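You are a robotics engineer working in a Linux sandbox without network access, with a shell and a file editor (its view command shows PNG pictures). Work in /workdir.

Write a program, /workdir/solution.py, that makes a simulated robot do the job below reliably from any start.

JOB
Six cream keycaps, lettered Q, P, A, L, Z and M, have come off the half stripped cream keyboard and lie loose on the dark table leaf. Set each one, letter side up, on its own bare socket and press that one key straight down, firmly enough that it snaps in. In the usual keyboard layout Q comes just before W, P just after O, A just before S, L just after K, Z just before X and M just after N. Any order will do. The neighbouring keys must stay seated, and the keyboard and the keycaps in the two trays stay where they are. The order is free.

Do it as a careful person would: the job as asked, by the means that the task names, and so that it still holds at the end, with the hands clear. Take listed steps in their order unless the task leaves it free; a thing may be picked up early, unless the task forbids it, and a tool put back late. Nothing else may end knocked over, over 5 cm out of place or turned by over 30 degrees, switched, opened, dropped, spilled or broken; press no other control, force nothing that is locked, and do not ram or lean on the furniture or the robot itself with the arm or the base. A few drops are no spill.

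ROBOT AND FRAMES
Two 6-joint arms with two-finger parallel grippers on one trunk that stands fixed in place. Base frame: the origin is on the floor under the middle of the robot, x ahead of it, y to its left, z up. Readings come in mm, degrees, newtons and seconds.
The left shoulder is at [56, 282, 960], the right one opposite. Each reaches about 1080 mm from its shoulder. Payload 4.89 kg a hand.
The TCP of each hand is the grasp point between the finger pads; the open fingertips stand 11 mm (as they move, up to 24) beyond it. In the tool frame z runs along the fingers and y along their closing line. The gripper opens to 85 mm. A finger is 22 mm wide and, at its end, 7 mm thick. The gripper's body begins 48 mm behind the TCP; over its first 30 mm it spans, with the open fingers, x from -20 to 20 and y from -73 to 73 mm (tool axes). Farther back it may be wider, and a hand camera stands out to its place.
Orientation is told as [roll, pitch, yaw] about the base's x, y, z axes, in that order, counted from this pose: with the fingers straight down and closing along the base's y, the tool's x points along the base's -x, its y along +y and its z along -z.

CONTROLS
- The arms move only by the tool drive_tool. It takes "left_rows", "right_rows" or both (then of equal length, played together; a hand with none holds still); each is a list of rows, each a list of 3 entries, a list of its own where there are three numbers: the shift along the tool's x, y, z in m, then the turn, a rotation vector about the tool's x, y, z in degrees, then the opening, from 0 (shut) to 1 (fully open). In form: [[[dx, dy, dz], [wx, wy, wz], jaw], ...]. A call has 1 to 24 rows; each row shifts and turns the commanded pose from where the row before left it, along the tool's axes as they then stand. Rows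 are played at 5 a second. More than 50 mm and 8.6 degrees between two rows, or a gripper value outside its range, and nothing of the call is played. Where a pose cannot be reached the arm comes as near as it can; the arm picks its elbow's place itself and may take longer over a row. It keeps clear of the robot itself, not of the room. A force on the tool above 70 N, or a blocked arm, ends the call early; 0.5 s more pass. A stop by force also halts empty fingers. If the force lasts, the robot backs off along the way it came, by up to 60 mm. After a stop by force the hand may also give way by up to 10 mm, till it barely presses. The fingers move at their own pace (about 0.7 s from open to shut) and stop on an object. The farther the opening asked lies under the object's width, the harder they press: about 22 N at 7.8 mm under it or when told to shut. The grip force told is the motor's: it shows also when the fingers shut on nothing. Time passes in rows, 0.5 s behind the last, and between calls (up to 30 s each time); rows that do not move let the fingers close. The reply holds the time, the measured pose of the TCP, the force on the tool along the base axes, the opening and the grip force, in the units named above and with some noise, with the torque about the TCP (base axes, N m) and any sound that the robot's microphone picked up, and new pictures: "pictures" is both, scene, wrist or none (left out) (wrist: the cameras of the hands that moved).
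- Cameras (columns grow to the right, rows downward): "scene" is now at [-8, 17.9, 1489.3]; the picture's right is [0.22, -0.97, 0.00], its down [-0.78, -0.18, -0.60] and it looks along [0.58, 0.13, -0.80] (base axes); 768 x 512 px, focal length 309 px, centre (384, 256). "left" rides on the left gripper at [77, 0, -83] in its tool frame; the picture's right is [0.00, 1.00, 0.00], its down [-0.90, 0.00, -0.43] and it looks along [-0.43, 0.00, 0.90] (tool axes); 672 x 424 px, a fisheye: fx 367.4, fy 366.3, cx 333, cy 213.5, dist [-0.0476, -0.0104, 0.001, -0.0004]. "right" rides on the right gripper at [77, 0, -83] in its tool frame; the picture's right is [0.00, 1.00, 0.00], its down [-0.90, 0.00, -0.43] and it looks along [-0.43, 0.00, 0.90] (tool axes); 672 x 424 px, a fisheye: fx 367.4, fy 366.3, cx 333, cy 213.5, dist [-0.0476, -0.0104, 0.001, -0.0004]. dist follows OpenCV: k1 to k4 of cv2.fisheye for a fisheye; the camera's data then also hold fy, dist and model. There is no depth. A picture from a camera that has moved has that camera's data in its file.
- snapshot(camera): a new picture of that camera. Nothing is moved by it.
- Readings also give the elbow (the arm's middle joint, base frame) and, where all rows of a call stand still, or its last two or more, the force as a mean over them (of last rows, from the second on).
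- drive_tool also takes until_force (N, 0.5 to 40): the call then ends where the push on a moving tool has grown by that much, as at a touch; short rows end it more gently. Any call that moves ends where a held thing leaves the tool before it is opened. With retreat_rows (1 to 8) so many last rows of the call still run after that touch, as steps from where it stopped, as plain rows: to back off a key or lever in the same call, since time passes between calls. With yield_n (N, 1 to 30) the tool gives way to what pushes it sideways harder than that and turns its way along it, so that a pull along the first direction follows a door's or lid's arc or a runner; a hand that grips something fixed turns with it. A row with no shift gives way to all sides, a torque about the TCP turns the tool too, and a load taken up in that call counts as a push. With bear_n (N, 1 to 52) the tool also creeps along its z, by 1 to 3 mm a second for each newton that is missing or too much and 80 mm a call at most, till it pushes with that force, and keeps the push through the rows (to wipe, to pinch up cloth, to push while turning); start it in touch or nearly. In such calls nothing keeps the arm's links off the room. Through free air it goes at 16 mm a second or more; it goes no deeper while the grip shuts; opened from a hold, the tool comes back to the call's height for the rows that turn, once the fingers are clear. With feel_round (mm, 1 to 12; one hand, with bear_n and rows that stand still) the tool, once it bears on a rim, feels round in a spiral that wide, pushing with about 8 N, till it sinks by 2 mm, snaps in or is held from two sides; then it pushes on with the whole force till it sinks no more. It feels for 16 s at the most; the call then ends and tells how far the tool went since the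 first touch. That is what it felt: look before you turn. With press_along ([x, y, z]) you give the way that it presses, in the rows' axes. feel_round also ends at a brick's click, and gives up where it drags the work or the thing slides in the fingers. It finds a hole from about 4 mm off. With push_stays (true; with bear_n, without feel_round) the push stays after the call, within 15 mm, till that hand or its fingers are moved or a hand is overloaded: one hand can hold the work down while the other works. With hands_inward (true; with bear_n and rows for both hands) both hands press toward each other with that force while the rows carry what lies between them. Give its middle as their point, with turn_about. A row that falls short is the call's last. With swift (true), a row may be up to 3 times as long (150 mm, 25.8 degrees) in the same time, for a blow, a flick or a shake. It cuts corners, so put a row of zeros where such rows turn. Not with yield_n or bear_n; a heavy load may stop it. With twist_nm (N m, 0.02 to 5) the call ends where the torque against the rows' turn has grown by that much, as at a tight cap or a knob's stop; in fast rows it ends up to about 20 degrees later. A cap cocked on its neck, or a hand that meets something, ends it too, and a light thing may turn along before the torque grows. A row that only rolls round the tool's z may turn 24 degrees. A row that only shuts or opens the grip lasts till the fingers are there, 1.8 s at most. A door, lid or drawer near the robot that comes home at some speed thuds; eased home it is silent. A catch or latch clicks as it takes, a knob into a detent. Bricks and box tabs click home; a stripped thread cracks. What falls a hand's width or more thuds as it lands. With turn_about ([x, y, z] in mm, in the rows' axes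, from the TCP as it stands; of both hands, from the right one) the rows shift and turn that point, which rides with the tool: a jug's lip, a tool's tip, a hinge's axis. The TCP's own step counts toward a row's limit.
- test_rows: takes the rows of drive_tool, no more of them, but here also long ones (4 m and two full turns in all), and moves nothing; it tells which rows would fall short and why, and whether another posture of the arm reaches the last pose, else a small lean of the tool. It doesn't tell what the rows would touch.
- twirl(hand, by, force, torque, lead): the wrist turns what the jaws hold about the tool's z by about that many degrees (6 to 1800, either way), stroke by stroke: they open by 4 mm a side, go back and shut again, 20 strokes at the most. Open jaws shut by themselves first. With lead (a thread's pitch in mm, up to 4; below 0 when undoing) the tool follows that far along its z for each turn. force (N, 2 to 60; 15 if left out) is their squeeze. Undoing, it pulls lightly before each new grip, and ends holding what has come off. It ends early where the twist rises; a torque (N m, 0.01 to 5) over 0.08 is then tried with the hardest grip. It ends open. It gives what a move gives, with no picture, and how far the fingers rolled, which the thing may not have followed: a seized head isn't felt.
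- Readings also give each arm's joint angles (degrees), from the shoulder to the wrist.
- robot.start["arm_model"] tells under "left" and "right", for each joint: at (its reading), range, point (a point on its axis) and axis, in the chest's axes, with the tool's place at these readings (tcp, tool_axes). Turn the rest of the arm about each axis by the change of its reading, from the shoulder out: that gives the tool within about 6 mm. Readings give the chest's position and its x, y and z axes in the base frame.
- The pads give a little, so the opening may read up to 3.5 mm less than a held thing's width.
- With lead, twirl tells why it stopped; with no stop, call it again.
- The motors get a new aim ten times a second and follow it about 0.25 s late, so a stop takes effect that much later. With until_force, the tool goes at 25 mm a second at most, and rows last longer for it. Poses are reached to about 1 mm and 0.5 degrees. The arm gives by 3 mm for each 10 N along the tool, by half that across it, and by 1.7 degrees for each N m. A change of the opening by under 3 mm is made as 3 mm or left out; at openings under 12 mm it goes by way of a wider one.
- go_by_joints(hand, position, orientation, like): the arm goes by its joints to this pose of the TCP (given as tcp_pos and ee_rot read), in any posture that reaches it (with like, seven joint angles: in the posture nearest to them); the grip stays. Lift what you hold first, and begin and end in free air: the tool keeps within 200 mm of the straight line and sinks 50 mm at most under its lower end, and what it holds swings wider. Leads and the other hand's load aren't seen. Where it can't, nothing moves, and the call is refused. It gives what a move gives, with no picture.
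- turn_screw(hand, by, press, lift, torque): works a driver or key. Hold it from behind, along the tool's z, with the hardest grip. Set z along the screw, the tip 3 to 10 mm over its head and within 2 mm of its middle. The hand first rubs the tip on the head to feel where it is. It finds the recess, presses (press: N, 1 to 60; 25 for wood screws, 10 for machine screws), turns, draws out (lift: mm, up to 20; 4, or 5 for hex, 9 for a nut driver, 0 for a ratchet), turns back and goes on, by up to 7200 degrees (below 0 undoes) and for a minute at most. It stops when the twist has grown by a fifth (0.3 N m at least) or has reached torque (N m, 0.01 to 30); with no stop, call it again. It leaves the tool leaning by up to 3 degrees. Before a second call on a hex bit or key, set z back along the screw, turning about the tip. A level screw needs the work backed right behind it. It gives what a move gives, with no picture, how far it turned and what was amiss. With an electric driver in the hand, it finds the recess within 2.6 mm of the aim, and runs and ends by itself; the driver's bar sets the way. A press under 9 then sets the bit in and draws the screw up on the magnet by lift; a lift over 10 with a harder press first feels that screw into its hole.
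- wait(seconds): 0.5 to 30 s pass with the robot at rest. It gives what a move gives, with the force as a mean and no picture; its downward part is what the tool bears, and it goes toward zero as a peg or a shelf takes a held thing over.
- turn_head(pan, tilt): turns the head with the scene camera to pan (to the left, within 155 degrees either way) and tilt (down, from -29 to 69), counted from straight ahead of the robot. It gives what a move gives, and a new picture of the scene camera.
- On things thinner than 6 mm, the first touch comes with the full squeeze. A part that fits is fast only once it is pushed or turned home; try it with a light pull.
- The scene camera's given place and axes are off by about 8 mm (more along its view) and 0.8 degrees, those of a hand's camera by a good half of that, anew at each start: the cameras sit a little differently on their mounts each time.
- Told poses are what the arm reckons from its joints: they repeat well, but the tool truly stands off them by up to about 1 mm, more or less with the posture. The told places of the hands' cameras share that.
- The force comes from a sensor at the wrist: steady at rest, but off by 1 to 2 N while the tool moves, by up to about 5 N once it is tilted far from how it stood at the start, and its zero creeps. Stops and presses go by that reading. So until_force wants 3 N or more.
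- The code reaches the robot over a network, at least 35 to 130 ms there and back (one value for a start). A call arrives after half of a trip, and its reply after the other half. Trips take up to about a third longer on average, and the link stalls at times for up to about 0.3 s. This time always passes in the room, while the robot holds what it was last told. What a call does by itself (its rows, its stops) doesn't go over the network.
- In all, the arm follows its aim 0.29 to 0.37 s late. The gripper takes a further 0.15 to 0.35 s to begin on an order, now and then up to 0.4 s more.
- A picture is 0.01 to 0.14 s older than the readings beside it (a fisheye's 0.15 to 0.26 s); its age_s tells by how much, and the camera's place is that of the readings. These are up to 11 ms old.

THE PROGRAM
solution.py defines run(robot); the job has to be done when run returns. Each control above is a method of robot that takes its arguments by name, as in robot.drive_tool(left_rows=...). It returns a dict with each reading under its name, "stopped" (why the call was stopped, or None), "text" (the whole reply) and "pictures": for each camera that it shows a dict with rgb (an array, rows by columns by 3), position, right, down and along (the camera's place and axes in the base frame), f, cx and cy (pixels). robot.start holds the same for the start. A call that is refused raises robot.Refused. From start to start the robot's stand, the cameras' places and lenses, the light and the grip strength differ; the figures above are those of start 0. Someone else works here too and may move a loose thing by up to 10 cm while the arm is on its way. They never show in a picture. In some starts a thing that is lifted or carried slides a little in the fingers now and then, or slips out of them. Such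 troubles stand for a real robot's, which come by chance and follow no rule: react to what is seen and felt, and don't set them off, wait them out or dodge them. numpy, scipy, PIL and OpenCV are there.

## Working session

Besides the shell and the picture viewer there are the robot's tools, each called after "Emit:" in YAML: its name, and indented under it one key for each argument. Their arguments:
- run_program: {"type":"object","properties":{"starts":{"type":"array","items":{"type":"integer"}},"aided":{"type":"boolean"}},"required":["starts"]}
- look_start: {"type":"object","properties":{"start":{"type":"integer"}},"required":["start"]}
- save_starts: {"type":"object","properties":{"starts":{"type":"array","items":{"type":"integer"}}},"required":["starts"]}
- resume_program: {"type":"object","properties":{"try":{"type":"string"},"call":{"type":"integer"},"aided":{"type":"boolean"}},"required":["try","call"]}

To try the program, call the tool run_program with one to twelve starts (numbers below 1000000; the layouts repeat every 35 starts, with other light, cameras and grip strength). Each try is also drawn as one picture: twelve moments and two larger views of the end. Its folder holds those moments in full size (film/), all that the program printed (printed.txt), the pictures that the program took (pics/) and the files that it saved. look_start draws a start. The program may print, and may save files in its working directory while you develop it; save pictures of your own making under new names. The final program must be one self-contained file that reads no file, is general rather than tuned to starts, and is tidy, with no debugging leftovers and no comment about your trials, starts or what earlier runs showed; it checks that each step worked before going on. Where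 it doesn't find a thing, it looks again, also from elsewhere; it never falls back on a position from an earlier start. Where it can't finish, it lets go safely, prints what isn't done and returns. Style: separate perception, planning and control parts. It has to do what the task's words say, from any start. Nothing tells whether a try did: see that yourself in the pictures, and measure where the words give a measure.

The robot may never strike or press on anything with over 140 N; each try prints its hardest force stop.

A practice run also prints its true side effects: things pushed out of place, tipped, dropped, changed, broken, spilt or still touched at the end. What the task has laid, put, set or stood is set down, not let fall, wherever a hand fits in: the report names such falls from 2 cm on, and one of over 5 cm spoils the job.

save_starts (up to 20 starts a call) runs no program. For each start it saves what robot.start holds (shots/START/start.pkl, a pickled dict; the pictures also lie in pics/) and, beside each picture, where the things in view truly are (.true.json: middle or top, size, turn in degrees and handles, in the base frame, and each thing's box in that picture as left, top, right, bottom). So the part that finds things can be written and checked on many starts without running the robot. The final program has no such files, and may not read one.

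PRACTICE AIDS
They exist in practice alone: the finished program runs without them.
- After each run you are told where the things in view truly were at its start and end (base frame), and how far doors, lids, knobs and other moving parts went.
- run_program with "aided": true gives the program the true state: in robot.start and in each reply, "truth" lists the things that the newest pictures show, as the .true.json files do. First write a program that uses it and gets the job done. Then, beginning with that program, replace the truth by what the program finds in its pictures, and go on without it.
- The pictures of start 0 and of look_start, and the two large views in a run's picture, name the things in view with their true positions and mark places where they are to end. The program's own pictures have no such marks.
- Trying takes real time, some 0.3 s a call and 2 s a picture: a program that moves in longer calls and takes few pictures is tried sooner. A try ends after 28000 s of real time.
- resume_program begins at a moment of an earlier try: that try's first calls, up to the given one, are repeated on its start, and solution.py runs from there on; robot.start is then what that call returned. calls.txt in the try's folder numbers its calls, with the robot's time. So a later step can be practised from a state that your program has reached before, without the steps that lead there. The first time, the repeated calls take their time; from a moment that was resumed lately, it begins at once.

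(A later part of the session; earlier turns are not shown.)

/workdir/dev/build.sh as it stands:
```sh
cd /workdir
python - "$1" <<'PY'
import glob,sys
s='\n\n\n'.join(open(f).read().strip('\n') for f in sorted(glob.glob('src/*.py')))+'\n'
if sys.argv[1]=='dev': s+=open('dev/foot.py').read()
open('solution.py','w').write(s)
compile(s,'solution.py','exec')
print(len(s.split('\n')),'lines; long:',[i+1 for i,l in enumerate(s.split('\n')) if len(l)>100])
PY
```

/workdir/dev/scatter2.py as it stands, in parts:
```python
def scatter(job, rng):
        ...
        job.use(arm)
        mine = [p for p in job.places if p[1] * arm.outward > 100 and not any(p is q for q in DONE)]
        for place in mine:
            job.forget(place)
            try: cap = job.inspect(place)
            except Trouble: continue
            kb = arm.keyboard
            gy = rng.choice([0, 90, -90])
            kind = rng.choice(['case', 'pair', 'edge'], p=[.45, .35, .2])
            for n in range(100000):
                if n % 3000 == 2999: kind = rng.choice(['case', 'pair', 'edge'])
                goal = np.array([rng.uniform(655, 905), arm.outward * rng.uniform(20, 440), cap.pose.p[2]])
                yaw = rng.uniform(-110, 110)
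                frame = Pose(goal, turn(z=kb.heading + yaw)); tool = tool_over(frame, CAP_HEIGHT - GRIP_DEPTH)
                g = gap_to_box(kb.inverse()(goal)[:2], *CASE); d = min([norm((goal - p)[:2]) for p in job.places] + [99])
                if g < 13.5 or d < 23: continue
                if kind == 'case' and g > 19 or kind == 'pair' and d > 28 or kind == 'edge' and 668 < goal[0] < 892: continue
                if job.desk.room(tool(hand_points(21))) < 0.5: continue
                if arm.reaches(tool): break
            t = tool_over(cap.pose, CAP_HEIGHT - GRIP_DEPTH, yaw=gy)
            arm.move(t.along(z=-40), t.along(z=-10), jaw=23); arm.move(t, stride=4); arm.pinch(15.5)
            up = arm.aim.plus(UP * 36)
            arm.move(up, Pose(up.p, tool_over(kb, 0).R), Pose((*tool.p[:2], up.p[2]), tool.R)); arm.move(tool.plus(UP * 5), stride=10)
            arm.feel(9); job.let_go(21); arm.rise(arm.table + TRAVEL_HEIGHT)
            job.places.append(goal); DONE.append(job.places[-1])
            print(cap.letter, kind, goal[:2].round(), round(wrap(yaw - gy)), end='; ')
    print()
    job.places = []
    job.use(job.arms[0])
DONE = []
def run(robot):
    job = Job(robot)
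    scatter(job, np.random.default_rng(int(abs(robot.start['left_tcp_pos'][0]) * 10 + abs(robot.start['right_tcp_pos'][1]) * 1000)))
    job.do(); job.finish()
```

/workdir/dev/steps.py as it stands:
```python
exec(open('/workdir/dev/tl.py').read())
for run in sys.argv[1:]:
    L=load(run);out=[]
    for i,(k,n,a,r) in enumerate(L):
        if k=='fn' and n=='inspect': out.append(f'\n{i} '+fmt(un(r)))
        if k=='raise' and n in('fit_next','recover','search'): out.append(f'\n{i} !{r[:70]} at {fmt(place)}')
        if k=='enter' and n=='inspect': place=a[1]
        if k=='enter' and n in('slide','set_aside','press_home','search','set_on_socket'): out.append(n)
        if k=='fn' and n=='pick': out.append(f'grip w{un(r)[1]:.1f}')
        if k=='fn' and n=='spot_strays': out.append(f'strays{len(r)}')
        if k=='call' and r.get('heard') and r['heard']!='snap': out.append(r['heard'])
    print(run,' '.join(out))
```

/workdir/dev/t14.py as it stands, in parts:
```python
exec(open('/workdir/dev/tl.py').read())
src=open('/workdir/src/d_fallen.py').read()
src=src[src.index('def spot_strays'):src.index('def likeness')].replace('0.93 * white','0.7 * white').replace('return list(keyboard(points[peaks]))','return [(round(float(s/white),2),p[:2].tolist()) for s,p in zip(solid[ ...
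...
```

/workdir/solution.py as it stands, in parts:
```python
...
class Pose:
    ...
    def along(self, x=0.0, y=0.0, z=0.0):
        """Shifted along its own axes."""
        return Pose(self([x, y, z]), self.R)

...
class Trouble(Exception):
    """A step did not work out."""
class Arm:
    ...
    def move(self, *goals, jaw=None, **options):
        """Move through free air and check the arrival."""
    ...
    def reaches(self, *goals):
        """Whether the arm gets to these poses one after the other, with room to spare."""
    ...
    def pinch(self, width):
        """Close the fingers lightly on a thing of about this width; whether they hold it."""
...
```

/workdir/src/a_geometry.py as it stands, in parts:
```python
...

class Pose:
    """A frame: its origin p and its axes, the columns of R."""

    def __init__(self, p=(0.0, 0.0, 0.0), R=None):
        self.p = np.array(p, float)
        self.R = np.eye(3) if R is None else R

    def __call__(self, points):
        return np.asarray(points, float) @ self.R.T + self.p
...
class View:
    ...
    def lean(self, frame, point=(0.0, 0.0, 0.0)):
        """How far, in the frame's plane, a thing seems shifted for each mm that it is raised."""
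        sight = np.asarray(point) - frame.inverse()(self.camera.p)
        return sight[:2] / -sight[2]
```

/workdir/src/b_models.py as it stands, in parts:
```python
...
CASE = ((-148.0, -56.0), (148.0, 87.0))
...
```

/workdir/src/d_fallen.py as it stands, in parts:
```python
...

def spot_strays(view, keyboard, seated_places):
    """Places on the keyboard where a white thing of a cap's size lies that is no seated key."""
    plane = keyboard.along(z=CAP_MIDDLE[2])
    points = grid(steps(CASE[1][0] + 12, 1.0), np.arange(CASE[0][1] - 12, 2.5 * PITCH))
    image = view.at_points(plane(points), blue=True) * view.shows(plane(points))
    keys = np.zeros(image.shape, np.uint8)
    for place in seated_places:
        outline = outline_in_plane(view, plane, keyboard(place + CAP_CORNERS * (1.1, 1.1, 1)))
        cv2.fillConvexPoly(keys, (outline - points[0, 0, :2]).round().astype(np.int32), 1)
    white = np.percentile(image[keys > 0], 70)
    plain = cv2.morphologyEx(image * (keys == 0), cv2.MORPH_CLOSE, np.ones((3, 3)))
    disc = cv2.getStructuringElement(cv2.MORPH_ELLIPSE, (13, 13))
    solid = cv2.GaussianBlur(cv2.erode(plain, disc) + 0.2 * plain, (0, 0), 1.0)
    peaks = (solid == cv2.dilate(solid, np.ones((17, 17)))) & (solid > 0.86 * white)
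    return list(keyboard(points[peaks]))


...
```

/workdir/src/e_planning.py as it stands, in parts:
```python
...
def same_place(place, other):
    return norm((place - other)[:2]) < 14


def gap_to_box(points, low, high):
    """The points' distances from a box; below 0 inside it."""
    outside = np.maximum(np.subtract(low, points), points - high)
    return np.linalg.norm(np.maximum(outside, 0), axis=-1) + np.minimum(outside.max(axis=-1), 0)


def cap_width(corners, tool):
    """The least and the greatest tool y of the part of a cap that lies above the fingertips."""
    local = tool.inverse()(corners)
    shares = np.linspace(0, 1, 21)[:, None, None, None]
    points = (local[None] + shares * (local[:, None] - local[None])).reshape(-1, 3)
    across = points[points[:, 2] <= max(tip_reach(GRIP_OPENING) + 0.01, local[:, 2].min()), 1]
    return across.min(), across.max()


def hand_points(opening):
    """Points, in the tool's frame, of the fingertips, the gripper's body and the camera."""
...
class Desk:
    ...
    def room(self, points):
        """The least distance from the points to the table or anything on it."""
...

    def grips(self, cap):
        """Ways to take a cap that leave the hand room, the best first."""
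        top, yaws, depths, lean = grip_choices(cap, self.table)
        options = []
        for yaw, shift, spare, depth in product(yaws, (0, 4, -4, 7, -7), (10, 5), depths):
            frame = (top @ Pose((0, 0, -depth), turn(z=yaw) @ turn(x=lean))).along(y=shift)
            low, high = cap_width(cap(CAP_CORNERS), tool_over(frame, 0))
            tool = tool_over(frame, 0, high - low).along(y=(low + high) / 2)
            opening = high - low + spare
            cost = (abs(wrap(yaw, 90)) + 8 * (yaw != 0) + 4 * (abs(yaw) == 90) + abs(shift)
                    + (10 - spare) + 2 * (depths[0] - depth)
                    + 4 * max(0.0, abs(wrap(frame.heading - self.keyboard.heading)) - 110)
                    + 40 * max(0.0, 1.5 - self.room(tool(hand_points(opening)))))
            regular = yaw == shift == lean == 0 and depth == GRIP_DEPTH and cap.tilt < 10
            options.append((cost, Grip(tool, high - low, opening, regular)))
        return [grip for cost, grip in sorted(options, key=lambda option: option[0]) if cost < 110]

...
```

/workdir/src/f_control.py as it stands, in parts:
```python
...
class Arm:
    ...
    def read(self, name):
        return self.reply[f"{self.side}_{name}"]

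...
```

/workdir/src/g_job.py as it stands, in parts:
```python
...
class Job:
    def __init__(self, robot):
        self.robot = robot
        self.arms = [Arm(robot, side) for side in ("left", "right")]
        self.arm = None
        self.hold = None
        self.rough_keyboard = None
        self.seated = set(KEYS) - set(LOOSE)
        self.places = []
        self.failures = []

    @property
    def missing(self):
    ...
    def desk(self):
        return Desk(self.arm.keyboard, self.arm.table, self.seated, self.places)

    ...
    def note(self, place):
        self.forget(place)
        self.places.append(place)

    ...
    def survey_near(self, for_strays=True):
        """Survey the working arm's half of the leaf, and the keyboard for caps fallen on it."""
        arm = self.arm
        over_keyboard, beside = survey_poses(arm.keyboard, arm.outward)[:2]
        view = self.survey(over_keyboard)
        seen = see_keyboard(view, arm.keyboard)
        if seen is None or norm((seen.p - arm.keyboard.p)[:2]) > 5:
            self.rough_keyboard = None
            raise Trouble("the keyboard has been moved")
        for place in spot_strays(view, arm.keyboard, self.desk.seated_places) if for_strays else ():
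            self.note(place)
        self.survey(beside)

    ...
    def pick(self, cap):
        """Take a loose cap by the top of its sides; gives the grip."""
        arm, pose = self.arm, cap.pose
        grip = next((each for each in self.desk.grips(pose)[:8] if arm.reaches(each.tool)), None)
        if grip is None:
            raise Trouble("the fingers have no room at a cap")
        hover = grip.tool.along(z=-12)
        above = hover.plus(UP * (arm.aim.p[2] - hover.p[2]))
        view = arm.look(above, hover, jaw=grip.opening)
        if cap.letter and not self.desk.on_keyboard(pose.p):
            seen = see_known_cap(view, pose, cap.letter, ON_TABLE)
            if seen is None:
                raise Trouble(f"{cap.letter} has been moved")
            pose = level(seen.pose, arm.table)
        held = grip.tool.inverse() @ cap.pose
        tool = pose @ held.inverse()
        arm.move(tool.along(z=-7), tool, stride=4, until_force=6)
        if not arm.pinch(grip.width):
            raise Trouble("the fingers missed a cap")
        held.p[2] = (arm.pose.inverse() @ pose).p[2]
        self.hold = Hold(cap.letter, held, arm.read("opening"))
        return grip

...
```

```bash
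cd /workdir && python - <<'E'
p='src/e_planning.py';s=open(p).read()
g=s[s.index('def gap_to_box'):s.index('def cap_width')]
s=s.replace(g,'');open(p,'w').write(s)
p='src/a_geometry.py';s=open(p).read()
s=s.replace('class Pose:',g+'class Pose:');open(p,'w').write(s)
p='src/d_fallen.py';s=open(p).read()
s=s.replace('''def spot_strays(view, keyboard, seated_places):
    """Places on the keyboard where a white thing of a cap's size lies that is no seated key."""''','''def spot_strays(view, keyboard, seated_places, table):
    """Places on the keyboard, or on the table close against it, where a white thing of a cap's
    size lies that is no seated key."""''')
s=s.replace('''    return list(keyboard(points[peaks]))
''','''    places = keyboard(points[peaks])
    for place, gap in zip(places, gap_to_box(points[peaks][:, :2], *CASE)):
        if gap > -2:
            place[:] = *place[:2] + (place[2] - table) * view.lean(Pose(), place), table
    return list(places)
''')
open(p,'w').write(s)
p='src/g_job.py';s=open(p).read()
s=s.replace('''        for place in spot_strays(view, arm.keyboard, self.desk.seated_places) if for_strays else ():
            self.note(place)
''','''        if for_strays:
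            for place in spot_strays(view, arm.keyboard, self.desk.seated_places, arm.table):
                self.note(place)
''')
open(p,'w').write(s)
E
sed -n '/^class View/,$p' src/a_geometry.py; cat src/d_fallen.py
```

```text
class View:
    """A picture with its camera. `mount` is the camera's true pose within its told one."""

    def __init__(self, picture, mount=Pose()):
        axes = np.column_stack([picture["right"], picture["down"], picture["along"]])
        self.told = Pose(picture["position"], Rotation.from_matrix(axes).as_matrix())
        self.camera = self.told @ mount
        self.gray = picture["rgb"].astype(np.float32).mean(axis=2)
        self.blue = picture["rgb"][..., 2].astype(np.float32)
        self.focal = np.array([picture["f"], picture.get("fy", picture["f"])], float)
        self.centre = np.array([picture["cx"], picture["cy"]], float)
        self.fisheye = picture.get("dist") if picture.get("model") == "fisheye" else None
        self.hidden = np.zeros(self.gray.shape, np.uint8)

    def hide(self, corners):
        """Leave out the part of the picture that a body with these corners covers."""
        edges = corners[:, None] + np.linspace(0, 1, 5)[:, None, None, None] * (
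            corners[None] - corners[:, None])
        outline = self.project(edges.reshape(-1, 3)).round().astype(np.int32)
        cv2.fillConvexPoly(self.hidden, cv2.convexHull(outline), 1)
        cv2.polylines(self.hidden, [cv2.convexHull(outline)], True, 1, 3)

    def project(self, points):
        local = self.camera.inverse()(points)
        radius = np.hypot(local[..., 0], local[..., 1]) + 1e-9
        angle = np.arctan2(radius, local[..., 2])
        if self.fisheye is None:
            spread = np.tan(np.minimum(angle, 1.5))
        else:
            angle = np.minimum(angle, 1.4)
            spread = angle * np.polyval([*self.fisheye[::-1], 1.0], angle * angle)
        return local[..., :2] * (spread / radius)[..., None] * self.focal + self.centre

    def shows(self, points, margin=2):
        """Which points lie in the picture, not hidden and away from its dark corners."""
        pixels = self.project(points)
        size = np.array(self.gray.shape[::-1])
        inside = np.all((pixels >= margin) & (pixels < size - 1 - margin), axis=-1)
        if self.fisheye is not None:
            inside &= np.linalg.norm(pixels - self.centre, axis=-1) < 0.535 * size[0] - margin
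        nearest = np.clip(pixels.round(), 0, size - 1).astype(int)
        return inside & (self.hidden[nearest[..., 1], nearest[..., 0]] == 0)

    def at_pixels(self, pixels, blue=False):
        pixels = pixels.astype(np.float32)
        return cv2.remap(self.blue if blue else self.gray, pixels[..., 0], pixels[..., 1],
                         cv2.INTER_CUBIC, borderMode=cv2.BORDER_REPLICATE)

    def at_points(self, points, blue=False):
        """The brightness, or that of the blue light alone, at a grid of points in space."""
        return self.at_pixels(self.project(points), blue)

    def lean(self, frame, point=(0.0, 0.0, 0.0)):
        """How far, in the frame's plane, a thing seems shifted for each mm that it is raised."""
        sight = np.asarray(point) - frame.inverse()(self.camera.p)
        return sight[:2] / -sight[2]


# ---------------------------------------------------------------------------------------------
# Perception: caps that have fallen on the keyboard or tipped over
# ---------------------------------------------------------------------------------------------

ANYHOW = np.array([2.0, 2.0, 2.0, 12.0, 12.0, 12.0])
HEADINGS = [turn(z=angle) for angle in range(0, 360, 15)]
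TILTS = [np.eye(3)] + [turn(*heading @ (24, 0, 0)) for heading in HEADINGS[::3]]
LETTER_UP = [tilt @ heading for tilt in TILTS for heading in HEADINGS[:6]]
ON_ITS_SIDE = [heading @ turn(x=102) for heading in HEADINGS]
ON_ITS_TOP = [heading @ turn(x=180) for heading in HEADINGS[:6]]


def spot_strays(view, keyboard, seated_places, table):
    """Places on the keyboard, or on the table close against it, where a white thing of a cap's
    size lies that is no seated key."""
    plane = keyboard.along(z=CAP_MIDDLE[2])
    points = grid(steps(CASE[1][0] + 12, 1.0), np.arange(CASE[0][1] - 12, 2.5 * PITCH))
    image = view.at_points(plane(points), blue=True) * view.shows(plane(points))
    keys = np.zeros(image.shape, np.uint8)
    for place in seated_places:
        outline = outline_in_plane(view, plane, keyboard(place + CAP_CORNERS * (1.1, 1.1, 1)))
        cv2.fillConvexPoly(keys, (outline - points[0, 0, :2]).round().astype(np.int32), 1)
    white = np.percentile(image[keys > 0], 70)
    plain = cv2.morphologyEx(image * (keys == 0), cv2.MORPH_CLOSE, np.ones((3, 3)))
    disc = cv2.getStructuringElement(cv2.MORPH_ELLIPSE, (13, 13))
    solid = cv2.GaussianBlur(cv2.erode(plain, disc) + 0.2 * plain, (0, 0), 1.0)
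    peaks = (solid == cv2.dilate(solid, np.ones((17, 17)))) & (solid > 0.86 * white)
    places = keyboard(points[peaks])
    for place, gap in zip(places, gap_to_box(points[peaks][:, :2], *CASE)):
        if gap > -2:
            place[:] = *place[:2] + (place[2] - table) * view.lean(Pose(), place), table
    return list(places)


def likeness(view, pose, shifts):
    """How much the picture looks like a cap at this pose, for each of its shifts: it has steps
    of brightness at the cap's edges and none within its faces."""
    moves = view.project(pose.p + shifts) - view.project(pose.p)

    def contrast(pixels, others):
        step = view.at_pixels(pixels + moves[:, None]) - view.at_pixels(others + moves[:, None])
        return np.minimum(np.abs(step) / 25, 1).mean(axis=1)

    at_edges, within = [], []
    for ends in visible_edges(view, pose):
        pixels = view.project(pose(np.linspace(*CAP_CORNERS[list(ends)], 7)[1:-1]))
        run = pixels[-1] - pixels[0]
        across = 2 * np.array([-run[1], run[0]]) / max(norm(run), 1e-6)
        at_edges.append(contrast(pixels + across, pixels - across))
    for face in visible_faces(view, pose):
        corners = view.project(pose(CAP_CORNERS[list(face)]))
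        inner = (corners + corners.mean(axis=0)) / 2
        within.append(contrast(inner, np.roll(inner, 1, axis=0)))
    return np.mean(at_edges, axis=0) - 0.5 * np.mean(within, axis=0)


def fit_attitudes(views, place, shifts, attitudes):
    """The caps that fit best among those that rest in these attitudes at shifts of a place."""
    guesses = []
    for attitude in attitudes:
        corners = (CAP_CORNERS - CAP_MIDDLE) @ attitude.T
        pose = Pose(place - UP * corners[:, 2].min(), attitude).along(*-CAP_MIDDLE)
        scores = sum(likeness(view, pose, shifts) for view in views)
        guesses.append((scores.max(), pose.plus(shifts[scores.argmax()])))
    guesses.sort(key=lambda guess: -guess[0])
    caps = [fit_cap(views, pose, ANYHOW) for _, pose in guesses[:5]]
    return sorted(caps, key=lambda cap: -cap.support)


def see_fallen_cap(views, place, floors, taken):
    """The cap near a place, however it lies, from views from several sides; or None. It rests
    at one of the heights `floors` over the place, and not at the places that are `taken`."""
    shifts = np.vstack([grid(steps(12, 1.0), steps(12, 1.0), z).reshape(-1, 3) for z in floors])
    shifts = shifts[np.linalg.norm((place + shifts[:, None] - taken)[..., :2], axis=2).min(1) > 12]
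    if len(shifts) == 0:
        return None
    caps = fit_attitudes(views, place, shifts, LETTER_UP)
    for cap in caps[:3]:
        score, letter, pose = max((read_letter(view, cap.pose) for view in views),
                                  key=lambda reading: reading[0])
        if score > LEGIBLE and cap.support > 0.4:
            return fit_cap(views, pose, ANYHOW, letter)
    for attitudes in (ON_ITS_SIDE, ON_ITS_TOP):
        caps += fit_attitudes(views, place, shifts, attitudes)
    cap = max(caps, key=lambda each: each.support)
    return cap if cap.support > 0.76 else None
```

```bash
cd /workdir && python - <<'E'
p='src/d_fallen.py';s=open(p).read()
old=s[s.index("    places = keyboard(points[peaks])"):s.index("def likeness")]
s=s.replace(old,'''    places = []
    for point in points[peaks]:
        place = keyboard(point)
        if gap_to_box(point[:2], *CASE) > -2:
            place = np.append(place[:2] + (place[2] - table) * view.lean(Pose(), place), table)
        places.append(place)
    return places


''')
open(p,'w').write(s)
E
bash dev/build.sh final; cat dev/scatter2.py dev/foot.py >> solution.py
```

```text
1499 lines; long: []
```

Emit:
run_program:
  starts: [5,6,7,8,9,10]

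```text
start 5: the program ran to its end; ended at 581 s after 278 calls; force stops 0; side effects: none; picture: runs/029_start5/film.png
truly, at the start (base frame, mm): half stripped keyboard middle [843.0, 0.0, 790.0], turned -90.0 degrees; keycap middle [730.0, -230.0, 785.0], turned -90.0 degrees; keycap middle [730.0, 230.0, 785.0], turned -90.0 degrees; keycap middle [790.0, -330.0, 785.0], turned -90.0 degrees; keycap middle [850.0, -230.0, 785.0], turned -90.0 degrees; keycap middle [809.0, 68.0, 805.0], turned -90.0 degrees; keycap middle [790.0, 300.0, 785.0], turned -90.0 degrees; keycap middle [809.0, 49.0, 805.0], turned -90.0 degrees; keycap middle [827.0, 77.0, 807.0], turned -90.0 degrees; keycap middle [809.0, 30.0, 805.0], turned -90.0 degrees; keycap middle [827.0, 58.0, 807.0], turned -90.0 degrees; keycap middle [846.0, 82.0, 808.0], turned -90.0 degrees; keycap middle [827.0, 39.0, 807.0], turned -90.0 degrees; keycap middle [809.0, 11.0, 805.0], turned -90.0 degrees; keycap middle [827.0, -37.0, 807.0], turned -90.0 degrees; keycap middle [846.0, -51.0, 808.0], turned -90.0 degrees
truly, at the end (base frame, mm): half stripped keyboard middle [843.0, 0.0, 790.0], turned -90.0 degrees; keycap middle [809.0, 87.0, 805.0], turned -91.0 degrees; keycap middle [828.0, 96.0, 807.0], turned -90.0 degrees; keycap middle [847.0, 101.0, 808.0], turned -90.0 degrees
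Q case [769. 166.] 102; L case [891. 165.] -173; A edge [658. 179.] 83; P edge [ 662. -268.] 166; M case [ 808. -166.] -97; Z pair [ 689. -268.] -14; 
All caps are seated.

start 6: the program ran to its end; ended at 687 s after 328 calls; force stops 0; side effects: none; picture: runs/029_start6/film.png
truly, at the start (base frame, mm): half stripped keyboard middle [843.0, 50.0, 790.0], turned -90.0 degrees; keycap middle [730.0, 280.0, 785.0], turned -90.0 degrees; keycap middle [730.0, -180.0, 785.0], turned -90.0 degrees; keycap middle [790.0, -280.0, 785.0], turned -90.0 degrees; keycap middle [790.0, 350.0, 785.0], turned -90.0 degrees; keycap middle [809.0, 118.0, 805.0], turned -90.0 degrees; keycap middle [809.0, 99.0, 805.0], turned -90.0 degrees; keycap middle [827.0, 127.0, 807.0], turned -90.0 degrees; keycap middle [850.0, -180.0, 785.0], turned -90.0 degrees; keycap middle [809.0, 80.0, 805.0], turned -90.0 degrees; keycap middle [827.0, 108.0, 807.0], turned -90.0 degrees; keycap middle [846.0, 132.0, 808.0], turned -90.0 degrees; keycap middle [827.0, 89.0, 807.0], turned -90.0 degrees; keycap middle [850.0, 280.0, 785.0], turned -90.0 degrees; keycap middle [809.0, 61.0, 805.0], turned -90.0 degrees; keycap middle [846.0, 113.0, 808.0], turned -90.0 degrees
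truly, at the end (base frame, mm): half stripped keyboard middle [843.0, 50.0, 790.0], turned -90.0 degrees; keycap middle [809.0, 137.0, 805.0], turned -90.0 degrees; keycap middle [828.0, 146.0, 807.0], turned -90.0 degrees; keycap middle [847.0, 151.0, 808.0], turned -90.0 degrees; keycap middle [809.0, 118.0, 805.0], turned -90.0 degrees; keycap middle [828.0, 127.0, 807.0], turned -90.0 degrees; keycap middle [847.0, 132.0, 808.0], turned -90.0 degrees; keycap middle [809.0, 99.0, 805.0], turned -90.0 degrees; keycap middle [828.0, 108.0, 807.0], turned -90.0 degrees; keycap middle [847.0, 113.0, 808.0], turned -90.0 degrees; keycap middle [809.0, 80.0, 805.0], turned -90.0 degrees; keycap middle [828.0, 89.0, 807.0], turned -90.0 degrees
Q edge [664. 204.] -53; L case [777. 216.] -168; A pair [664. 180.] -3; P case [ 858. -118.] -18; Z edge [ 659. -263.] -135; M case [756. -24.] 4; 
Trouble: no cap lies where one was seen.
Trouble: no cap lies where one was seen.
Trouble: no cap lies where one was seen.
All caps are seated.

start 7: the program ran to its end; ended at 569 s after 282 calls; force stops 0; side effects: key a tipped; key a on the floor; picture: runs/029_start7/film.png
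truly, at the start (base frame, mm): half stripped keyboard middle [843.0, -50.0, 790.0], turned -90.0 degrees; keycap middle [790.0, 250.0, 785.0], turned -90.0 degrees; keycap middle [730.0, 180.0, 785.0], turned -90.0 degrees; keycap middle [850.0, 180.0, 785.0], turned -90.0 degrees; keycap middle [730.0, -280.0, 785.0], turned -90.0 degrees; keycap middle [827.0, 27.0, 807.0], turned -90.0 degrees; keycap middle [809.0, 18.0, 805.0], turned -90.0 degrees; keycap middle [846.0, 32.0, 808.0], turned -90.0 degrees; keycap middle [827.0, 8.0, 807.0], turned -90.0 degrees; keycap middle [809.0, -1.0, 805.0], turned -90.0 degrees; keycap middle [846.0, 13.0, 808.0], turned -90.0 degrees; keycap middle [827.0, -11.0, 807.0], turned -90.0 degrees; keycap middle [846.0, -6.0, 808.0], turned -90.0 degrees; keycap middle [809.0, -20.0, 805.0], turned -90.0 degrees; keycap middle [827.0, -30.0, 807.0], turned -90.0 degrees; keycap middle [846.0, -25.0, 808.0], turned -90.0 degrees
truly, at the end (base frame, mm): half stripped keyboard middle [843.0, -50.0, 790.0], turned -90.0 degrees; keycap middle [828.0, -106.0, 807.0], turned -90.0 degrees; keycap middle [847.0, -120.0, 808.0], turned -91.0 degrees; keycap middle [809.0, -77.0, 805.0], turned -90.0 degrees; keycap middle [847.0, -101.0, 808.0], turned -90.0 degrees; keycap middle [828.0, -87.0, 807.0], turned -90.0 degrees
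Q case [821. 116.] -74; L pair [825. 142.] 166; A edge [896. 415.] -165; P edge [ 662. -152.] -85; Z edge [662. -41.] -77; M case [ 777. -214.] 178; 
Not seated: A.

start 8: the program ran to its end; ended at 223 s after 104 calls; force stops 0; side effects: none; picture: runs/029_start8/film.png
truly, at the start (base frame, mm): half stripped keyboard middle [843.0, 0.0, 790.0], turned -90.0 degrees; keycap middle [730.0, -230.0, 785.0], turned -90.0 degrees; keycap middle [790.0, -330.0, 785.0], turned -90.0 degrees; keycap middle [850.0, -230.0, 785.0], turned -90.0 degrees; keycap middle [846.0, -51.0, 808.0], turned -90.0 degrees; keycap middle [827.0, -37.0, 807.0], turned -90.0 degrees; keycap middle [846.0, -32.0, 808.0], turned -90.0 degrees; keycap middle [827.0, -18.0, 807.0], turned -90.0 degrees; keycap middle [809.0, -8.0, 805.0], turned -90.0 degrees; keycap middle [730.0, 230.0, 785.0], turned -90.0 degrees; keycap middle [846.0, -13.0, 808.0], turned -90.0 degrees; keycap middle [827.0, 1.0, 807.0], turned -90.0 degrees; keycap middle [809.0, 11.0, 805.0], turned -90.0 degrees; keycap middle [846.0, 6.0, 808.0], turned -90.0 degrees; keycap middle [827.0, 20.0, 807.0], turned -90.0 degrees; keycap middle [809.0, 30.0, 805.0], turned -90.0 degrees
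truly, at the end (base frame, mm): half stripped keyboard middle [843.0, 0.0, 790.0], turned -90.0 degrees; keycap middle [727.0, -230.0, 785.0], turned -90.0 degrees; keycap middle [751.0, -216.0, 785.0], turned -80.0 degrees; keycap middle [757.0, -136.0, 785.0], turned 3.0 degrees; keycap middle [846.0, -51.0, 808.0], turned -90.0 degrees; keycap middle [827.0, -37.0, 807.0], turned -90.0 degrees; keycap middle [846.0, -32.0, 808.0], turned -90.0 degrees; keycap middle [827.0, -18.0, 807.0], turned -90.0 degrees; keycap middle [809.0, -8.0, 805.0], turned -90.0 degrees; keycap middle [846.0, -13.0, 808.0], turned -90.0 degrees; keycap middle [827.0, 1.0, 807.0], turned -90.0 degrees; keycap middle [809.0, 11.0, 805.0], turned -90.0 degrees; keycap middle [846.0, 6.0, 808.0], turned -90.0 degrees; keycap middle [827.0, 20.0, 807.0], turned -90.0 degrees; keycap middle [809.0, 30.0, 805.0], turned -90.0 degrees; keycap middle [846.0, 25.0, 808.0], turned -90.0 degrees
Q edge [898. 275.] 155; L pair [764. 311.] -115; A case [755. 138.] 103; P pair [ 752. -216.] 10; M case [ 757. -136.] 93; in run
    try: _run(_Proxy(robot))
         ~~~~^^^^^^^^^^^^^^^
  File "solution.py", line 1537, in run
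    scatter(job, np.random.default_rng(int(abs(robot.start['left_tcp_pos'][0]) * 10 + abs(robot.start['right_tcp_pos'][1]) * 1000)))
    ~~~~~~~^^^^^^^^^^^^^^^^^^^^^^^^^^^^^^^^^^^^^^^^^^^^^^^^^^^^^^^^^^^^^^^^^^^^^^^^^^^^^^^^^^^^^^^^^^^^^^^^^^^^^^^^^^^^^^^^^^^^^^^^^
  File "solution.py", line 1527, in scatter
    arm.move(up, Pose(up.p, tool_over(kb, 0).R), Pose((*tool.p[:2], up.p[2]), tool.R)); arm.move(tool.plus(UP * 5), stride=10)
    ~~~~~~~~^^^^^^^^^^^^^^^^^^^^^^^^^^^^^^^^^^^^^^^^^^^^^^^^^^^^^^^^^^^^^^^^^^^^^^^^^^
  File "solution.py", line 1030, in move
    raise Trouble(f"the {self.side} arm was stopped: {self.reply['stopped']}")
<run_path>.Trouble: the right arm was stopped: stopped in row 3 (right hand): the held thing left the tool; the commanded pose is now the measured one

start 9: the program ran to its end; ended at 576 s after 298 calls; force stops 0; side effects: none; picture: runs/029_start9/film.png
truly, at the start (base frame, mm): half stripped keyboard middle [843.0, 50.0, 790.0], turned -90.0 degrees; keycap middle [730.0, 280.0, 785.0], turned -90.0 degrees; keycap middle [730.0, -180.0, 785.0], turned -90.0 degrees; keycap middle [790.0, -280.0, 785.0], turned -90.0 degrees; keycap middle [809.0, 118.0, 805.0], turned -90.0 degrees; keycap middle [809.0, 99.0, 805.0], turned -90.0 degrees; keycap middle [827.0, 127.0, 807.0], turned -90.0 degrees; keycap middle [790.0, 350.0, 785.0], turned -90.0 degrees; keycap middle [809.0, 80.0, 805.0], turned -90.0 degrees; keycap middle [827.0, 108.0, 807.0], turned -90.0 degrees; keycap middle [846.0, 132.0, 808.0], turned -90.0 degrees; keycap middle [827.0, 89.0, 807.0], turned -90.0 degrees; keycap middle [809.0, 61.0, 805.0], turned -90.0 degrees; keycap middle [846.0, 113.0, 808.0], turned -90.0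 degrees; keycap middle [827.0, 70.0, 807.0], turned -90.0 degrees; keycap middle [809.0, 42.0, 805.0], turned -90.0 degrees
truly, at the end (base frame, mm): half stripped keyboard middle [843.0, 50.0, 790.0], turned -90.0 degrees; keycap middle [809.0, 137.0, 805.0], turned -91.0 degrees; keycap middle [828.0, 146.0, 807.0], turned -90.0 degrees; keycap middle [847.0, 151.0, 808.0], turned -90.0 degrees; keycap middle [809.0, 118.0, 805.0], turned -90.0 degrees; keycap middle [828.0, 127.0, 807.0], turned -90.0 degrees; keycap middle [847.0, 132.0, 808.0], turned -90.0 degrees; keycap middle [809.0, 99.0, 805.0], turned -90.0 degrees; keycap middle [828.0, 108.0, 807.0], turned -90.0 degrees; keycap middle [847.0, 113.0, 808.0], turned -90.0 degrees; keycap middle [809.0, 80.0, 805.0], turned -90.0 degrees; keycap middle [828.0, 89.0, 807.0], turned -90.0 degrees
L case [779. 213.] -166; Q pair [785. 321.] 64; A edge [660. 188.] -150; P pair [ 859. -207.] 20; Z pair [ 885. -205.] 83; M case [ 868. -115.] -9; 
All caps are seated.

start 10: the program ran to its end; ended at 705 s after 341 calls; force stops 0; side effects: none; picture: runs/029_start10/film.png
truly, at the start (base frame, mm): half stripped keyboard middle [843.0, -50.0, 790.0], turned -90.0 degrees; keycap middle [730.0, 180.0, 785.0], turned -90.0 degrees; keycap middle [730.0, -280.0, 785.0], turned -90.0 degrees; keycap middle [790.0, 250.0, 785.0], turned -90.0 degrees; keycap middle [790.0, -380.0, 785.0], turned -90.0 degrees; keycap middle [850.0, -280.0, 785.0], turned -90.0 degrees; keycap middle [850.0, 180.0, 785.0], turned -90.0 degrees; keycap middle [809.0, 18.0, 805.0], turned -90.0 degrees; keycap middle [827.0, 27.0, 807.0], turned -90.0 degrees; keycap middle [809.0, -1.0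, 805.0], turned -90.0 degrees; keycap middle [827.0, -87.0, 807.0], turned -90.0 degrees; keycap middle [846.0, 32.0, 808.0], turned -90.0 degrees; keycap middle [846.0, -101.0, 808.0], turned -90.0 degrees; keycap middle [827.0, 8.0, 807.0], turned -90.0 degrees; keycap middle [809.0, -58.0, 805.0], turned -90.0 degrees; keycap middle [809.0, -20.0, 805.0], turned -90.0 degrees
truly, at the end (base frame, mm): half stripped keyboard middle [843.0, -50.0, 790.0], turned -90.0 degrees; keycap middle [882.0, -252.0, 785.0], turned -174.0 degrees; keycap middle [903.0, -256.0, 785.0], turned 90.0 degrees; keycap middle [828.0, -106.0, 807.0], turned -90.0 degrees; keycap middle [847.0, -101.0, 808.0], turned -90.0 degrees; keycap middle [828.0, -87.0, 807.0], turned -90.0 degrees
Q pair [779. 224.] 80; L pair [772. 269.] -147; A pair [761. 291.] 12; P edge [ 904. -254.] 178; Z pair [ 825. -295.] 27; M pair [ 880. -252.] -84; 
Trouble: the fingers missed a cap.
Trouble: the right arm was stopped: stopped in row 6 (right hand): the force on the tool changed by as much as was asked.
Trouble: the fingers missed a cap.
Trouble: no cap lies where one was seen.
Not seated: P, M.
```

```bash
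cd /workdir && python dev/steps.py 029_start10 029_start6| cut -c1-130 | grep -v "s0\.[0-9]* *$"; python dev/tl.py 028_start2 313 335 | cut -c1-150
```

```text
029_start10 
163 M[849.8 -281.7 779.6 h-91.8 t0.0]s0.82 search strays0 
199 A[760.1 290.9 779.6 h-77.5 t0.0]s0.85 grip w15.7 set_aside 
230 A[726.9 160.1 779.6 h-90.1 t0.0]s0.82 grip w15.0 set_on_socket press_home 
291 L[771.6 270.2 779.5 h121.3 t0.0]s1.00 grip w15.0 set_aside 
324 L[727.5 -7.4 779.6 h-179.0 t0.0]s0.75 grip w15.0 set_on_socket press_home 
387 Q[779.1 224.7 779.5 h-9.4 t0.0]s0.82 grip w15.0 set_on_socket press_home search strays0 strays0 
476 Z[823.3 -296.7 779.7 h-62.9 t0.0]s1.00 grip w15.0 set_on_socket press_home 
558 !the fingers missed a cap at [ 881.4 -254.5  779.6] strays0 
591 !the right arm was stopped: stopped in row 6 (right hand): the force on at [ 882.9 -253.9  779.6] strays0 
637 !the fingers missed a cap at [ 882.9 -253.9  779.6] strays0 search strays0 strays0 search strays0 strays1 
745 !no cap lies where one was seen at [ 811.7 -144.8  800.1] strays0 search strays0 strays0 search strays0 strays0
029_start6 
161 M[849.6 -181.0 780.0 h-90.8 t0.0]s0.82 search strays2 
199 !no cap lies where one was seen at [811.  -43.3 800.1] strays1 
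221 M[755.4 -25.2 779.9 h-87.0 t0.0]s0.86 grip w15.0 set_on_socket press_home 
283 P[857.5 -118.3 780.0 h-108.4 t0.0]s0.93 grip w15.7 set_aside 
315 P[726.1 -114.4 780.0 h-91.6 t0.0]s0.86 grip w15.0 set_on_socket press_home 
374 A[663.8 181.0 780.0 h-92.1 t0.0]s0.86 grip w15.7 set_aside 
403 Q[664.4 203.2 780.0 h-143.6 t0.0]s0.95 grip w15.0 set_on_socket press_home 
464 A[727.6 185.8 780.0 h-90.7 t0.0]s0.86 grip w15.0 set_on_socket press_home 
521 L[777.4 215.6 780.0 h101.3 t0.0]s0.88 grip w15.7 set_aside 
554 L[727.4 215.0 780.0 h-90.8 t0.0]s0.76 grip w15.0 set_on_socket press_home search strays2 
634 !no cap lies where one was seen at [776.1  15.  797. ] strays0 
660 !no cap lies where one was seen at [811.1 -42.9 800. ] strays0 search strays0 strays0 
722 Z[659.2 -263.6 780.0 h134.3 t0.0]s0.89 grip w15.0 set_aside 
753 Z[727.3 5.5 780.0 h179.8 t0.0]s0.81 grip w15.0 set_on_socket press_home
313   = inspect M[889.9 -348.7 780.0 h73.7 t0.0]s0.92
314 > bring (M[889.9 -348.7 780.0 h73.7 t0.0]s0.92)
315    test every row is in reach
316 > pick (M[889.9 -348.7 780.0 h73.7 t0.0]s0.92)
317    test every row is in reach
318    c138 r [890.1, -348.7, 822.2] [0.0, -0.1, -16.3] F [-0.1 -0.2 -0. ] o 24.8   P
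319   = see_known_cap M[889.9 -348.9 779.9 h73.9 t0.1]s0.83
320    c139 r [890.6, -348.6, 812.9] [0.1, -0.2, -16.2] F [-1.6 -0.2  5.3] o 24.8   
321    c140 r [890.4, -348.3, 813.9] [0.1, -0.2, -16.1] F [-1.6  0.7  6. ] o 13.2   
322    c141 r [890.5, -348.2, 813.9] [0.2, -0.3, -16.1] F [0.2 0.2 1.4] o 17.2   
323    c142 r [890.4, -348.2, 814.4] [0.2, -0.3, -16.1] F [0.  0.2 1.3] o 11.9   
324    c143 r [890.5, -348.1, 813.9] [0.2, -0.3, -16.1] F [0.2 0.1 1.7] o 15.8   
325    c144 r [890.4, -348.1, 814.3] [0.3, -0.3, -16.1] F [-0.1  0.2  1.2] o 11.2   
326    c145 r [890.3, -348.0, 814.0] [0.3, -0.4, -16.1] F [-0.3  0.4  1.7] o 14.5   
327    c146 r [890.3, -348.0, 814.1] [0.3, -0.4, -16.1] F [-0.2  0.2  1. ] o 8.2   
328    c147 r [890.3, -348.0, 814.1] [0.3, -0.4, -16.1] F [0.  0.  0.2] o 11.6   
329    c148 r [890.3, -348.0, 814.1] [0.3, -0.4, -16.1] F [0. 0. 0.] o 7.3   
330    c149 r [890.3, -348.1, 814.2] [0.3, -0.4, -16.1] F [ 0.1 -0.  -0. ] o 7.3   
331    c150 r [890.3, -348.1, 814.2] [0.3, -0.4, -16.1] F [0.1 0.  0. ] o 4.3   
332 ! pick the fingers missed a cap
333 ! bring the fingers missed a cap
334 ! fit_next the fingers missed a cap
335 > recover ()
```

```bash
cd /workdir && python - <<'E'
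p='src/e_planning.py';s=open(p).read()
s=s.replace('''    def grips(self, cap):
        """Ways to take a cap that leave the hand room, the best first."""''','''    def grips(self, cap, failed):
        """Ways to take a cap that leave the hand room, the best first. Those that close along the
        same line as one of the tool poses that have `failed` come late."""''')
s=s.replace('''                    + 40 * max(0.0, 1.5 - self.room(tool(hand_points(opening)))))
''','''                    + 40 * max(0.0, 1.5 - self.room(tool(hand_points(opening))))
                    + 30 * sum(same_grip(tool, other) for other in failed))
''')
s=s.replace('''def cap_width(''','''def same_grip(tool, other):
    return same_place(tool.p, other.p) and abs(tool.R[:, 1] @ other.R[:, 1]) > 0.7


def cap_width(''')
open(p,'w').write(s)
p='src/g_job.py';s=open(p).read()
s=s.replace('''        self.failures = []
''','''        self.failures = []
        self.failed_grips = []
''')
s=s.replace('''        grip = next((each for each in self.desk.grips(pose)[:8] if arm.reaches(each.tool)), None)
''','''        grips = self.desk.grips(pose, self.failed_grips)
        grip = next((each for each in grips[:8] if arm.reaches(each.tool)), None)
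''')
s=s.replace('''        arm.move(tool.along(z=-7), tool, stride=4, until_force=6)
        if not arm.pinch(grip.width):
            raise Trouble("the fingers missed a cap")
''','''        self.failed_grips.append(tool)
        arm.move(tool.along(z=-7), tool, stride=4, until_force=4.5)
        if not arm.pinch(grip.width):
            raise Trouble("the fingers missed a cap")
        self.failed_grips.pop()
''')
open(p,'w').write(s)
s=open('dev/scatter2.py').read()
s=s.replace("rng.uniform(20, 440)","rng.uniform(20, 380)").replace("p=[.45, .35, .2]","p=[.3, .6, .1]").replace("d < 23: continue","d < 21: continue").replace("d > 28","d > 25")
s=s.replace("            arm.move(up, Pose(up.p","            try: arm.move(up, Pose(up.p").replace("stride=10)\n","stride=10)\n            except Trouble as e: print('scatter', e)\n")
open('dev/scatter2.py','w').write(s)
E
bash dev/build.sh final; cat dev/scatter2.py dev/foot.py >> solution.py; python -c "compile(open('/workdir/solution.py').read(),'s','exec')"
```

```text
1509 lines; long: []
```

Emit:
run_program:
  starts: [10,11,12,13,14]

```text
start 10: the program ran to its end; ended at 613 s after 307 calls; force stops 0; side effects: none; picture: runs/030_start10/film.png
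truly, at the start (base frame, mm): half stripped keyboard middle [843.0, -50.0, 790.0], turned -90.0 degrees; keycap middle [730.0, 180.0, 785.0], turned -90.0 degrees; keycap middle [730.0, -280.0, 785.0], turned -90.0 degrees; keycap middle [790.0, 250.0, 785.0], turned -90.0 degrees; keycap middle [790.0, -380.0, 785.0], turned -90.0 degrees; keycap middle [850.0, -280.0, 785.0], turned -90.0 degrees; keycap middle [850.0, 180.0, 785.0], turned -90.0 degrees; keycap middle [809.0, 18.0, 805.0], turned -90.0 degrees; keycap middle [827.0, 27.0, 807.0], turned -90.0 degrees; keycap middle [809.0, -1.0, 805.0], turned -90.0 degrees; keycap middle [827.0, -87.0, 807.0], turned -90.0 degrees; keycap middle [846.0, 32.0, 808.0], turned -90.0 degrees; keycap middle [846.0, -101.0, 808.0], turned -90.0 degrees; keycap middle [827.0, 8.0, 807.0], turned -90.0 degrees; keycap middle [809.0, -58.0, 805.0], turned -90.0 degrees; keycap middle [809.0, -20.0, 805.0], turned -90.0 degrees
truly, at the end (base frame, mm): half stripped keyboard middle [843.0, -50.0, 790.0], turned -90.0 degrees; keycap middle [828.0, -106.0, 807.0], turned -90.0 degrees; keycap middle [847.0, -120.0, 808.0], turned -90.0 degrees; keycap middle [809.0, -77.0, 805.0], turned -89.0 degrees; keycap middle [847.0, -101.0, 808.0], turned -90.0 degrees; keycap middle [828.0, -87.0, 807.0], turned -90.0 degrees
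Q pair [873. 167.] -11; L case [759.  36.] -92; A pair [874. 143.] -1; P case [ 882. -217.] -170; Z pair [ 852. -259.] 174; M pair [ 835. -242.] 46; 
Trouble: no cap lies where one was seen.
All caps are seated.

start 11: the program ran to its end; ended at 538 s after 266 calls; force stops 0; side effects: none; picture: runs/030_start11/film.png
truly, at the start (base frame, mm): half stripped keyboard middle [843.0, 0.0, 790.0], turned -90.0 degrees; keycap middle [730.0, 230.0, 785.0], turned -90.0 degrees; keycap middle [790.0, 300.0, 785.0], turned -90.0 degrees; keycap middle [730.0, -230.0, 785.0], turned -90.0 degrees; keycap middle [790.0, -330.0, 785.0], turned -90.0 degrees; keycap middle [850.0, 230.0, 785.0], turned -90.0 degrees; keycap middle [809.0, 68.0, 805.0], turned -90.0 degrees; keycap middle [827.0, 77.0, 807.0], turned -90.0 degrees; keycap middle [850.0, -230.0, 785.0], turned -90.0 degrees; keycap middle [846.0, 82.0, 808.0], turned -90.0 degrees; keycap middle [809.0, 49.0, 805.0], turned -90.0 degrees; keycap middle [827.0, 58.0, 807.0], turned -90.0 degrees; keycap middle [846.0, 63.0, 808.0], turned -90.0 degrees; keycap middle [809.0, 30.0, 805.0], turned -90.0 degrees; keycap middle [827.0, 39.0, 807.0], turned -90.0 degrees; keycap middle [846.0, 44.0, 808.0], turned -90.0 degrees
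truly, at the end (base frame, mm): half stripped keyboard middle [843.0, 0.0, 790.0], turned -90.0 degrees; keycap middle [809.0, 87.0, 805.0], turned -90.0 degrees; keycap middle [828.0, 96.0, 807.0], turned -90.0 degrees; keycap middle [847.0, 101.0, 808.0], turned -89.0 degrees
L pair [720. 207.] -9; Q case [890. 164.] 4; A pair [739. 192.] -32; P case [ 830. -164.] -172; Z edge [ 664. -333.] -54; M edge [ 894. -203.] -94; 
All caps are seated.

start 12: the program ran to its end; ended at 590 s after 284 calls; force stops 0; side effects: none; picture: runs/030_start12/film.png
truly, at the start (base frame, mm): half stripped keyboard middle [843.0, 50.0, 790.0], turned -90.0 degrees; keycap middle [730.0, 280.0, 785.0], turned -90.0 degrees; keycap middle [730.0, -180.0, 785.0], turned -90.0 degrees; keycap middle [790.0, 350.0, 785.0], turned -90.0 degrees; keycap middle [790.0, -280.0, 785.0], turned -90.0 degrees; keycap middle [809.0, 118.0, 805.0], turned -90.0 degrees; keycap middle [850.0, 280.0, 785.0], turned -90.0 degrees; keycap middle [827.0, 127.0, 807.0], turned -90.0 degrees; keycap middle [809.0, 99.0, 805.0], turned -90.0 degrees; keycap middle [850.0, -180.0, 785.0], turned -90.0 degrees; keycap middle [827.0, 108.0, 807.0], turned -90.0 degrees; keycap middle [846.0, 132.0, 808.0], turned -90.0 degrees; keycap middle [809.0, 80.0, 805.0], turned -90.0 degrees; keycap middle [827.0, 89.0, 807.0], turned -90.0 degrees; keycap middle [846.0, 113.0, 808.0], turned -90.0 degrees; keycap middle [809.0, 61.0, 805.0], turned -90.0 degrees
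truly, at the end (base frame, mm): half stripped keyboard middle [843.0, 50.0, 790.0], turned -90.0 degrees; keycap middle [809.0, 137.0, 805.0], turned -90.0 degrees; keycap middle [828.0, 146.0, 807.0], turned -90.0 degrees; keycap middle [847.0, 150.0, 808.0], turned -90.0 degrees; keycap middle [809.0, 118.0, 805.0], turned -90.0 degrees; keycap middle [828.0, 127.0, 807.0], turned -90.0 degrees; keycap middle [847.0, 131.0, 808.0], turned -90.0 degrees; keycap middle [809.0, 99.0, 805.0], turned -90.0 degrees; keycap middle [828.0, 108.0, 807.0], turned -90.0 degrees; keycap middle [847.0, 112.0, 808.0], turned -90.0 degrees; keycap middle [809.0, 80.0, 805.0], turned -90.0 degrees; keycap middle [828.0, 89.0, 807.0], turned -90.0 degrees
Q pair [849. 254.] -95; L pair [804. 328.] 25; A pair [789. 346.] -155; P case [ 876. -115.] 180; M pair [ 882. -136.] -163; Z case [756. -27.] 90; 
All caps are seated.

start 13: the program ran to its end; ended at 625 s after 305 calls; force stops 0; side effects: none; picture: runs/030_start13/film.png
truly, at the start (base frame, mm): half stripped keyboard middle [843.0, -50.0, 790.0], turned -90.0 degrees; keycap middle [730.0, 180.0, 785.0], turned -90.0 degrees; keycap middle [730.0, -280.0, 785.0], turned -90.0 degrees; keycap middle [809.0, 18.0, 805.0], turned -90.0 degrees; keycap middle [790.0, 250.0, 785.0], turned -90.0 degrees; keycap middle [809.0, -1.0, 805.0], turned -90.0 degrees; keycap middle [827.0, 27.0, 807.0], turned -90.0 degrees; keycap middle [809.0, -20.0, 805.0], turned -90.0 degrees; keycap middle [827.0, 8.0, 807.0], turned -90.0 degrees; keycap middle [846.0, 32.0, 808.0], turned -90.0 degrees; keycap middle [827.0, -11.0, 807.0], turned -90.0 degrees; keycap middle [846.0, 13.0, 808.0], turned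 -90.0 degrees; keycap middle [827.0, -30.0, 807.0], turned -90.0 degrees; keycap middle [809.0, -58.0, 805.0], turned -90.0 degrees; keycap middle [850.0, 180.0, 785.0], turned -90.0 degrees; keycap middle [846.0, -6.0, 808.0], turned -90.0 degrees
truly, at the end (base frame, mm): half stripped keyboard middle [843.0, -50.0, 790.0], turned -90.0 degrees; keycap middle [828.0, -106.0, 807.0], turned -89.0 degrees; keycap middle [847.0, -120.0, 808.0], turned -90.0 degrees; keycap middle [809.0, -77.0, 805.0], turned -90.0 degrees; keycap middle [847.0, -101.0, 808.0], turned -90.0 degrees; keycap middle [828.0, -87.0, 807.0], turned -90.0 degrees
Q pair [809. 233.] 45; L case [766. 114.] -169; A pair [772. 138.] 160; P case [ 866. -215.] 2; Z pair [ 838. -299.] -50; M edge [ 659. -299.] 35; 
Trouble: no cap lies where one was seen.
All caps are seated.

start 14: the program ran to its end; ended at 594 s after 294 calls; force stops 0; side effects: none; picture: runs/030_start14/film.png
truly, at the start (base frame, mm): half stripped keyboard middle [843.0, 0.0, 790.0], turned -90.0 degrees; keycap middle [730.0, -230.0, 785.0], turned -90.0 degrees; keycap middle [790.0, -330.0, 785.0], turned -90.0 degrees; keycap middle [730.0, 230.0, 785.0], turned -90.0 degrees; keycap middle [850.0, -230.0, 785.0], turned -90.0 degrees; keycap middle [790.0, 300.0, 785.0], turned -90.0 degrees; keycap middle [846.0, -51.0, 808.0], turned -90.0 degrees; keycap middle [827.0, -37.0, 807.0], turned -90.0 degrees; keycap middle [850.0, 230.0, 785.0], turned -90.0 degrees; keycap middle [846.0, -32.0, 808.0], turned -90.0 degrees; keycap middle [809.0, -8.0, 805.0], turned -90.0 degrees; keycap middle [827.0, -18.0, 807.0], turned -90.0 degrees; keycap middle [846.0, -13.0, 808.0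], turned -90.0 degrees; keycap middle [827.0, 1.0, 807.0], turned -90.0 degrees; keycap middle [809.0, 11.0, 805.0], turned -90.0 degrees; keycap middle [846.0, 6.0, 808.0], turned -90.0 degrees
truly, at the end (base frame, mm): half stripped keyboard middle [843.0, 0.0, 790.0], turned -90.0 degrees; keycap middle [809.0, 87.0, 805.0], turned -90.0 degrees; keycap middle [828.0, 96.0, 807.0], turned -91.0 degrees; keycap middle [847.0, 100.0, 808.0], turned -91.0 degrees
Q pair [875. 222.] -106; L pair [798. 320.] 167; A edge [661. 274.] 45; P pair [ 870. -218.] 140; Z edge [ 898. -283.] -154; M pair [ 852. -229.] 32; 
All caps are seated.
```

```bash
cd /workdir && bash dev/build.sh final; cat dev/faults.py dev/foot.py >> solution.py
```

```text
1509 lines; long: []
```

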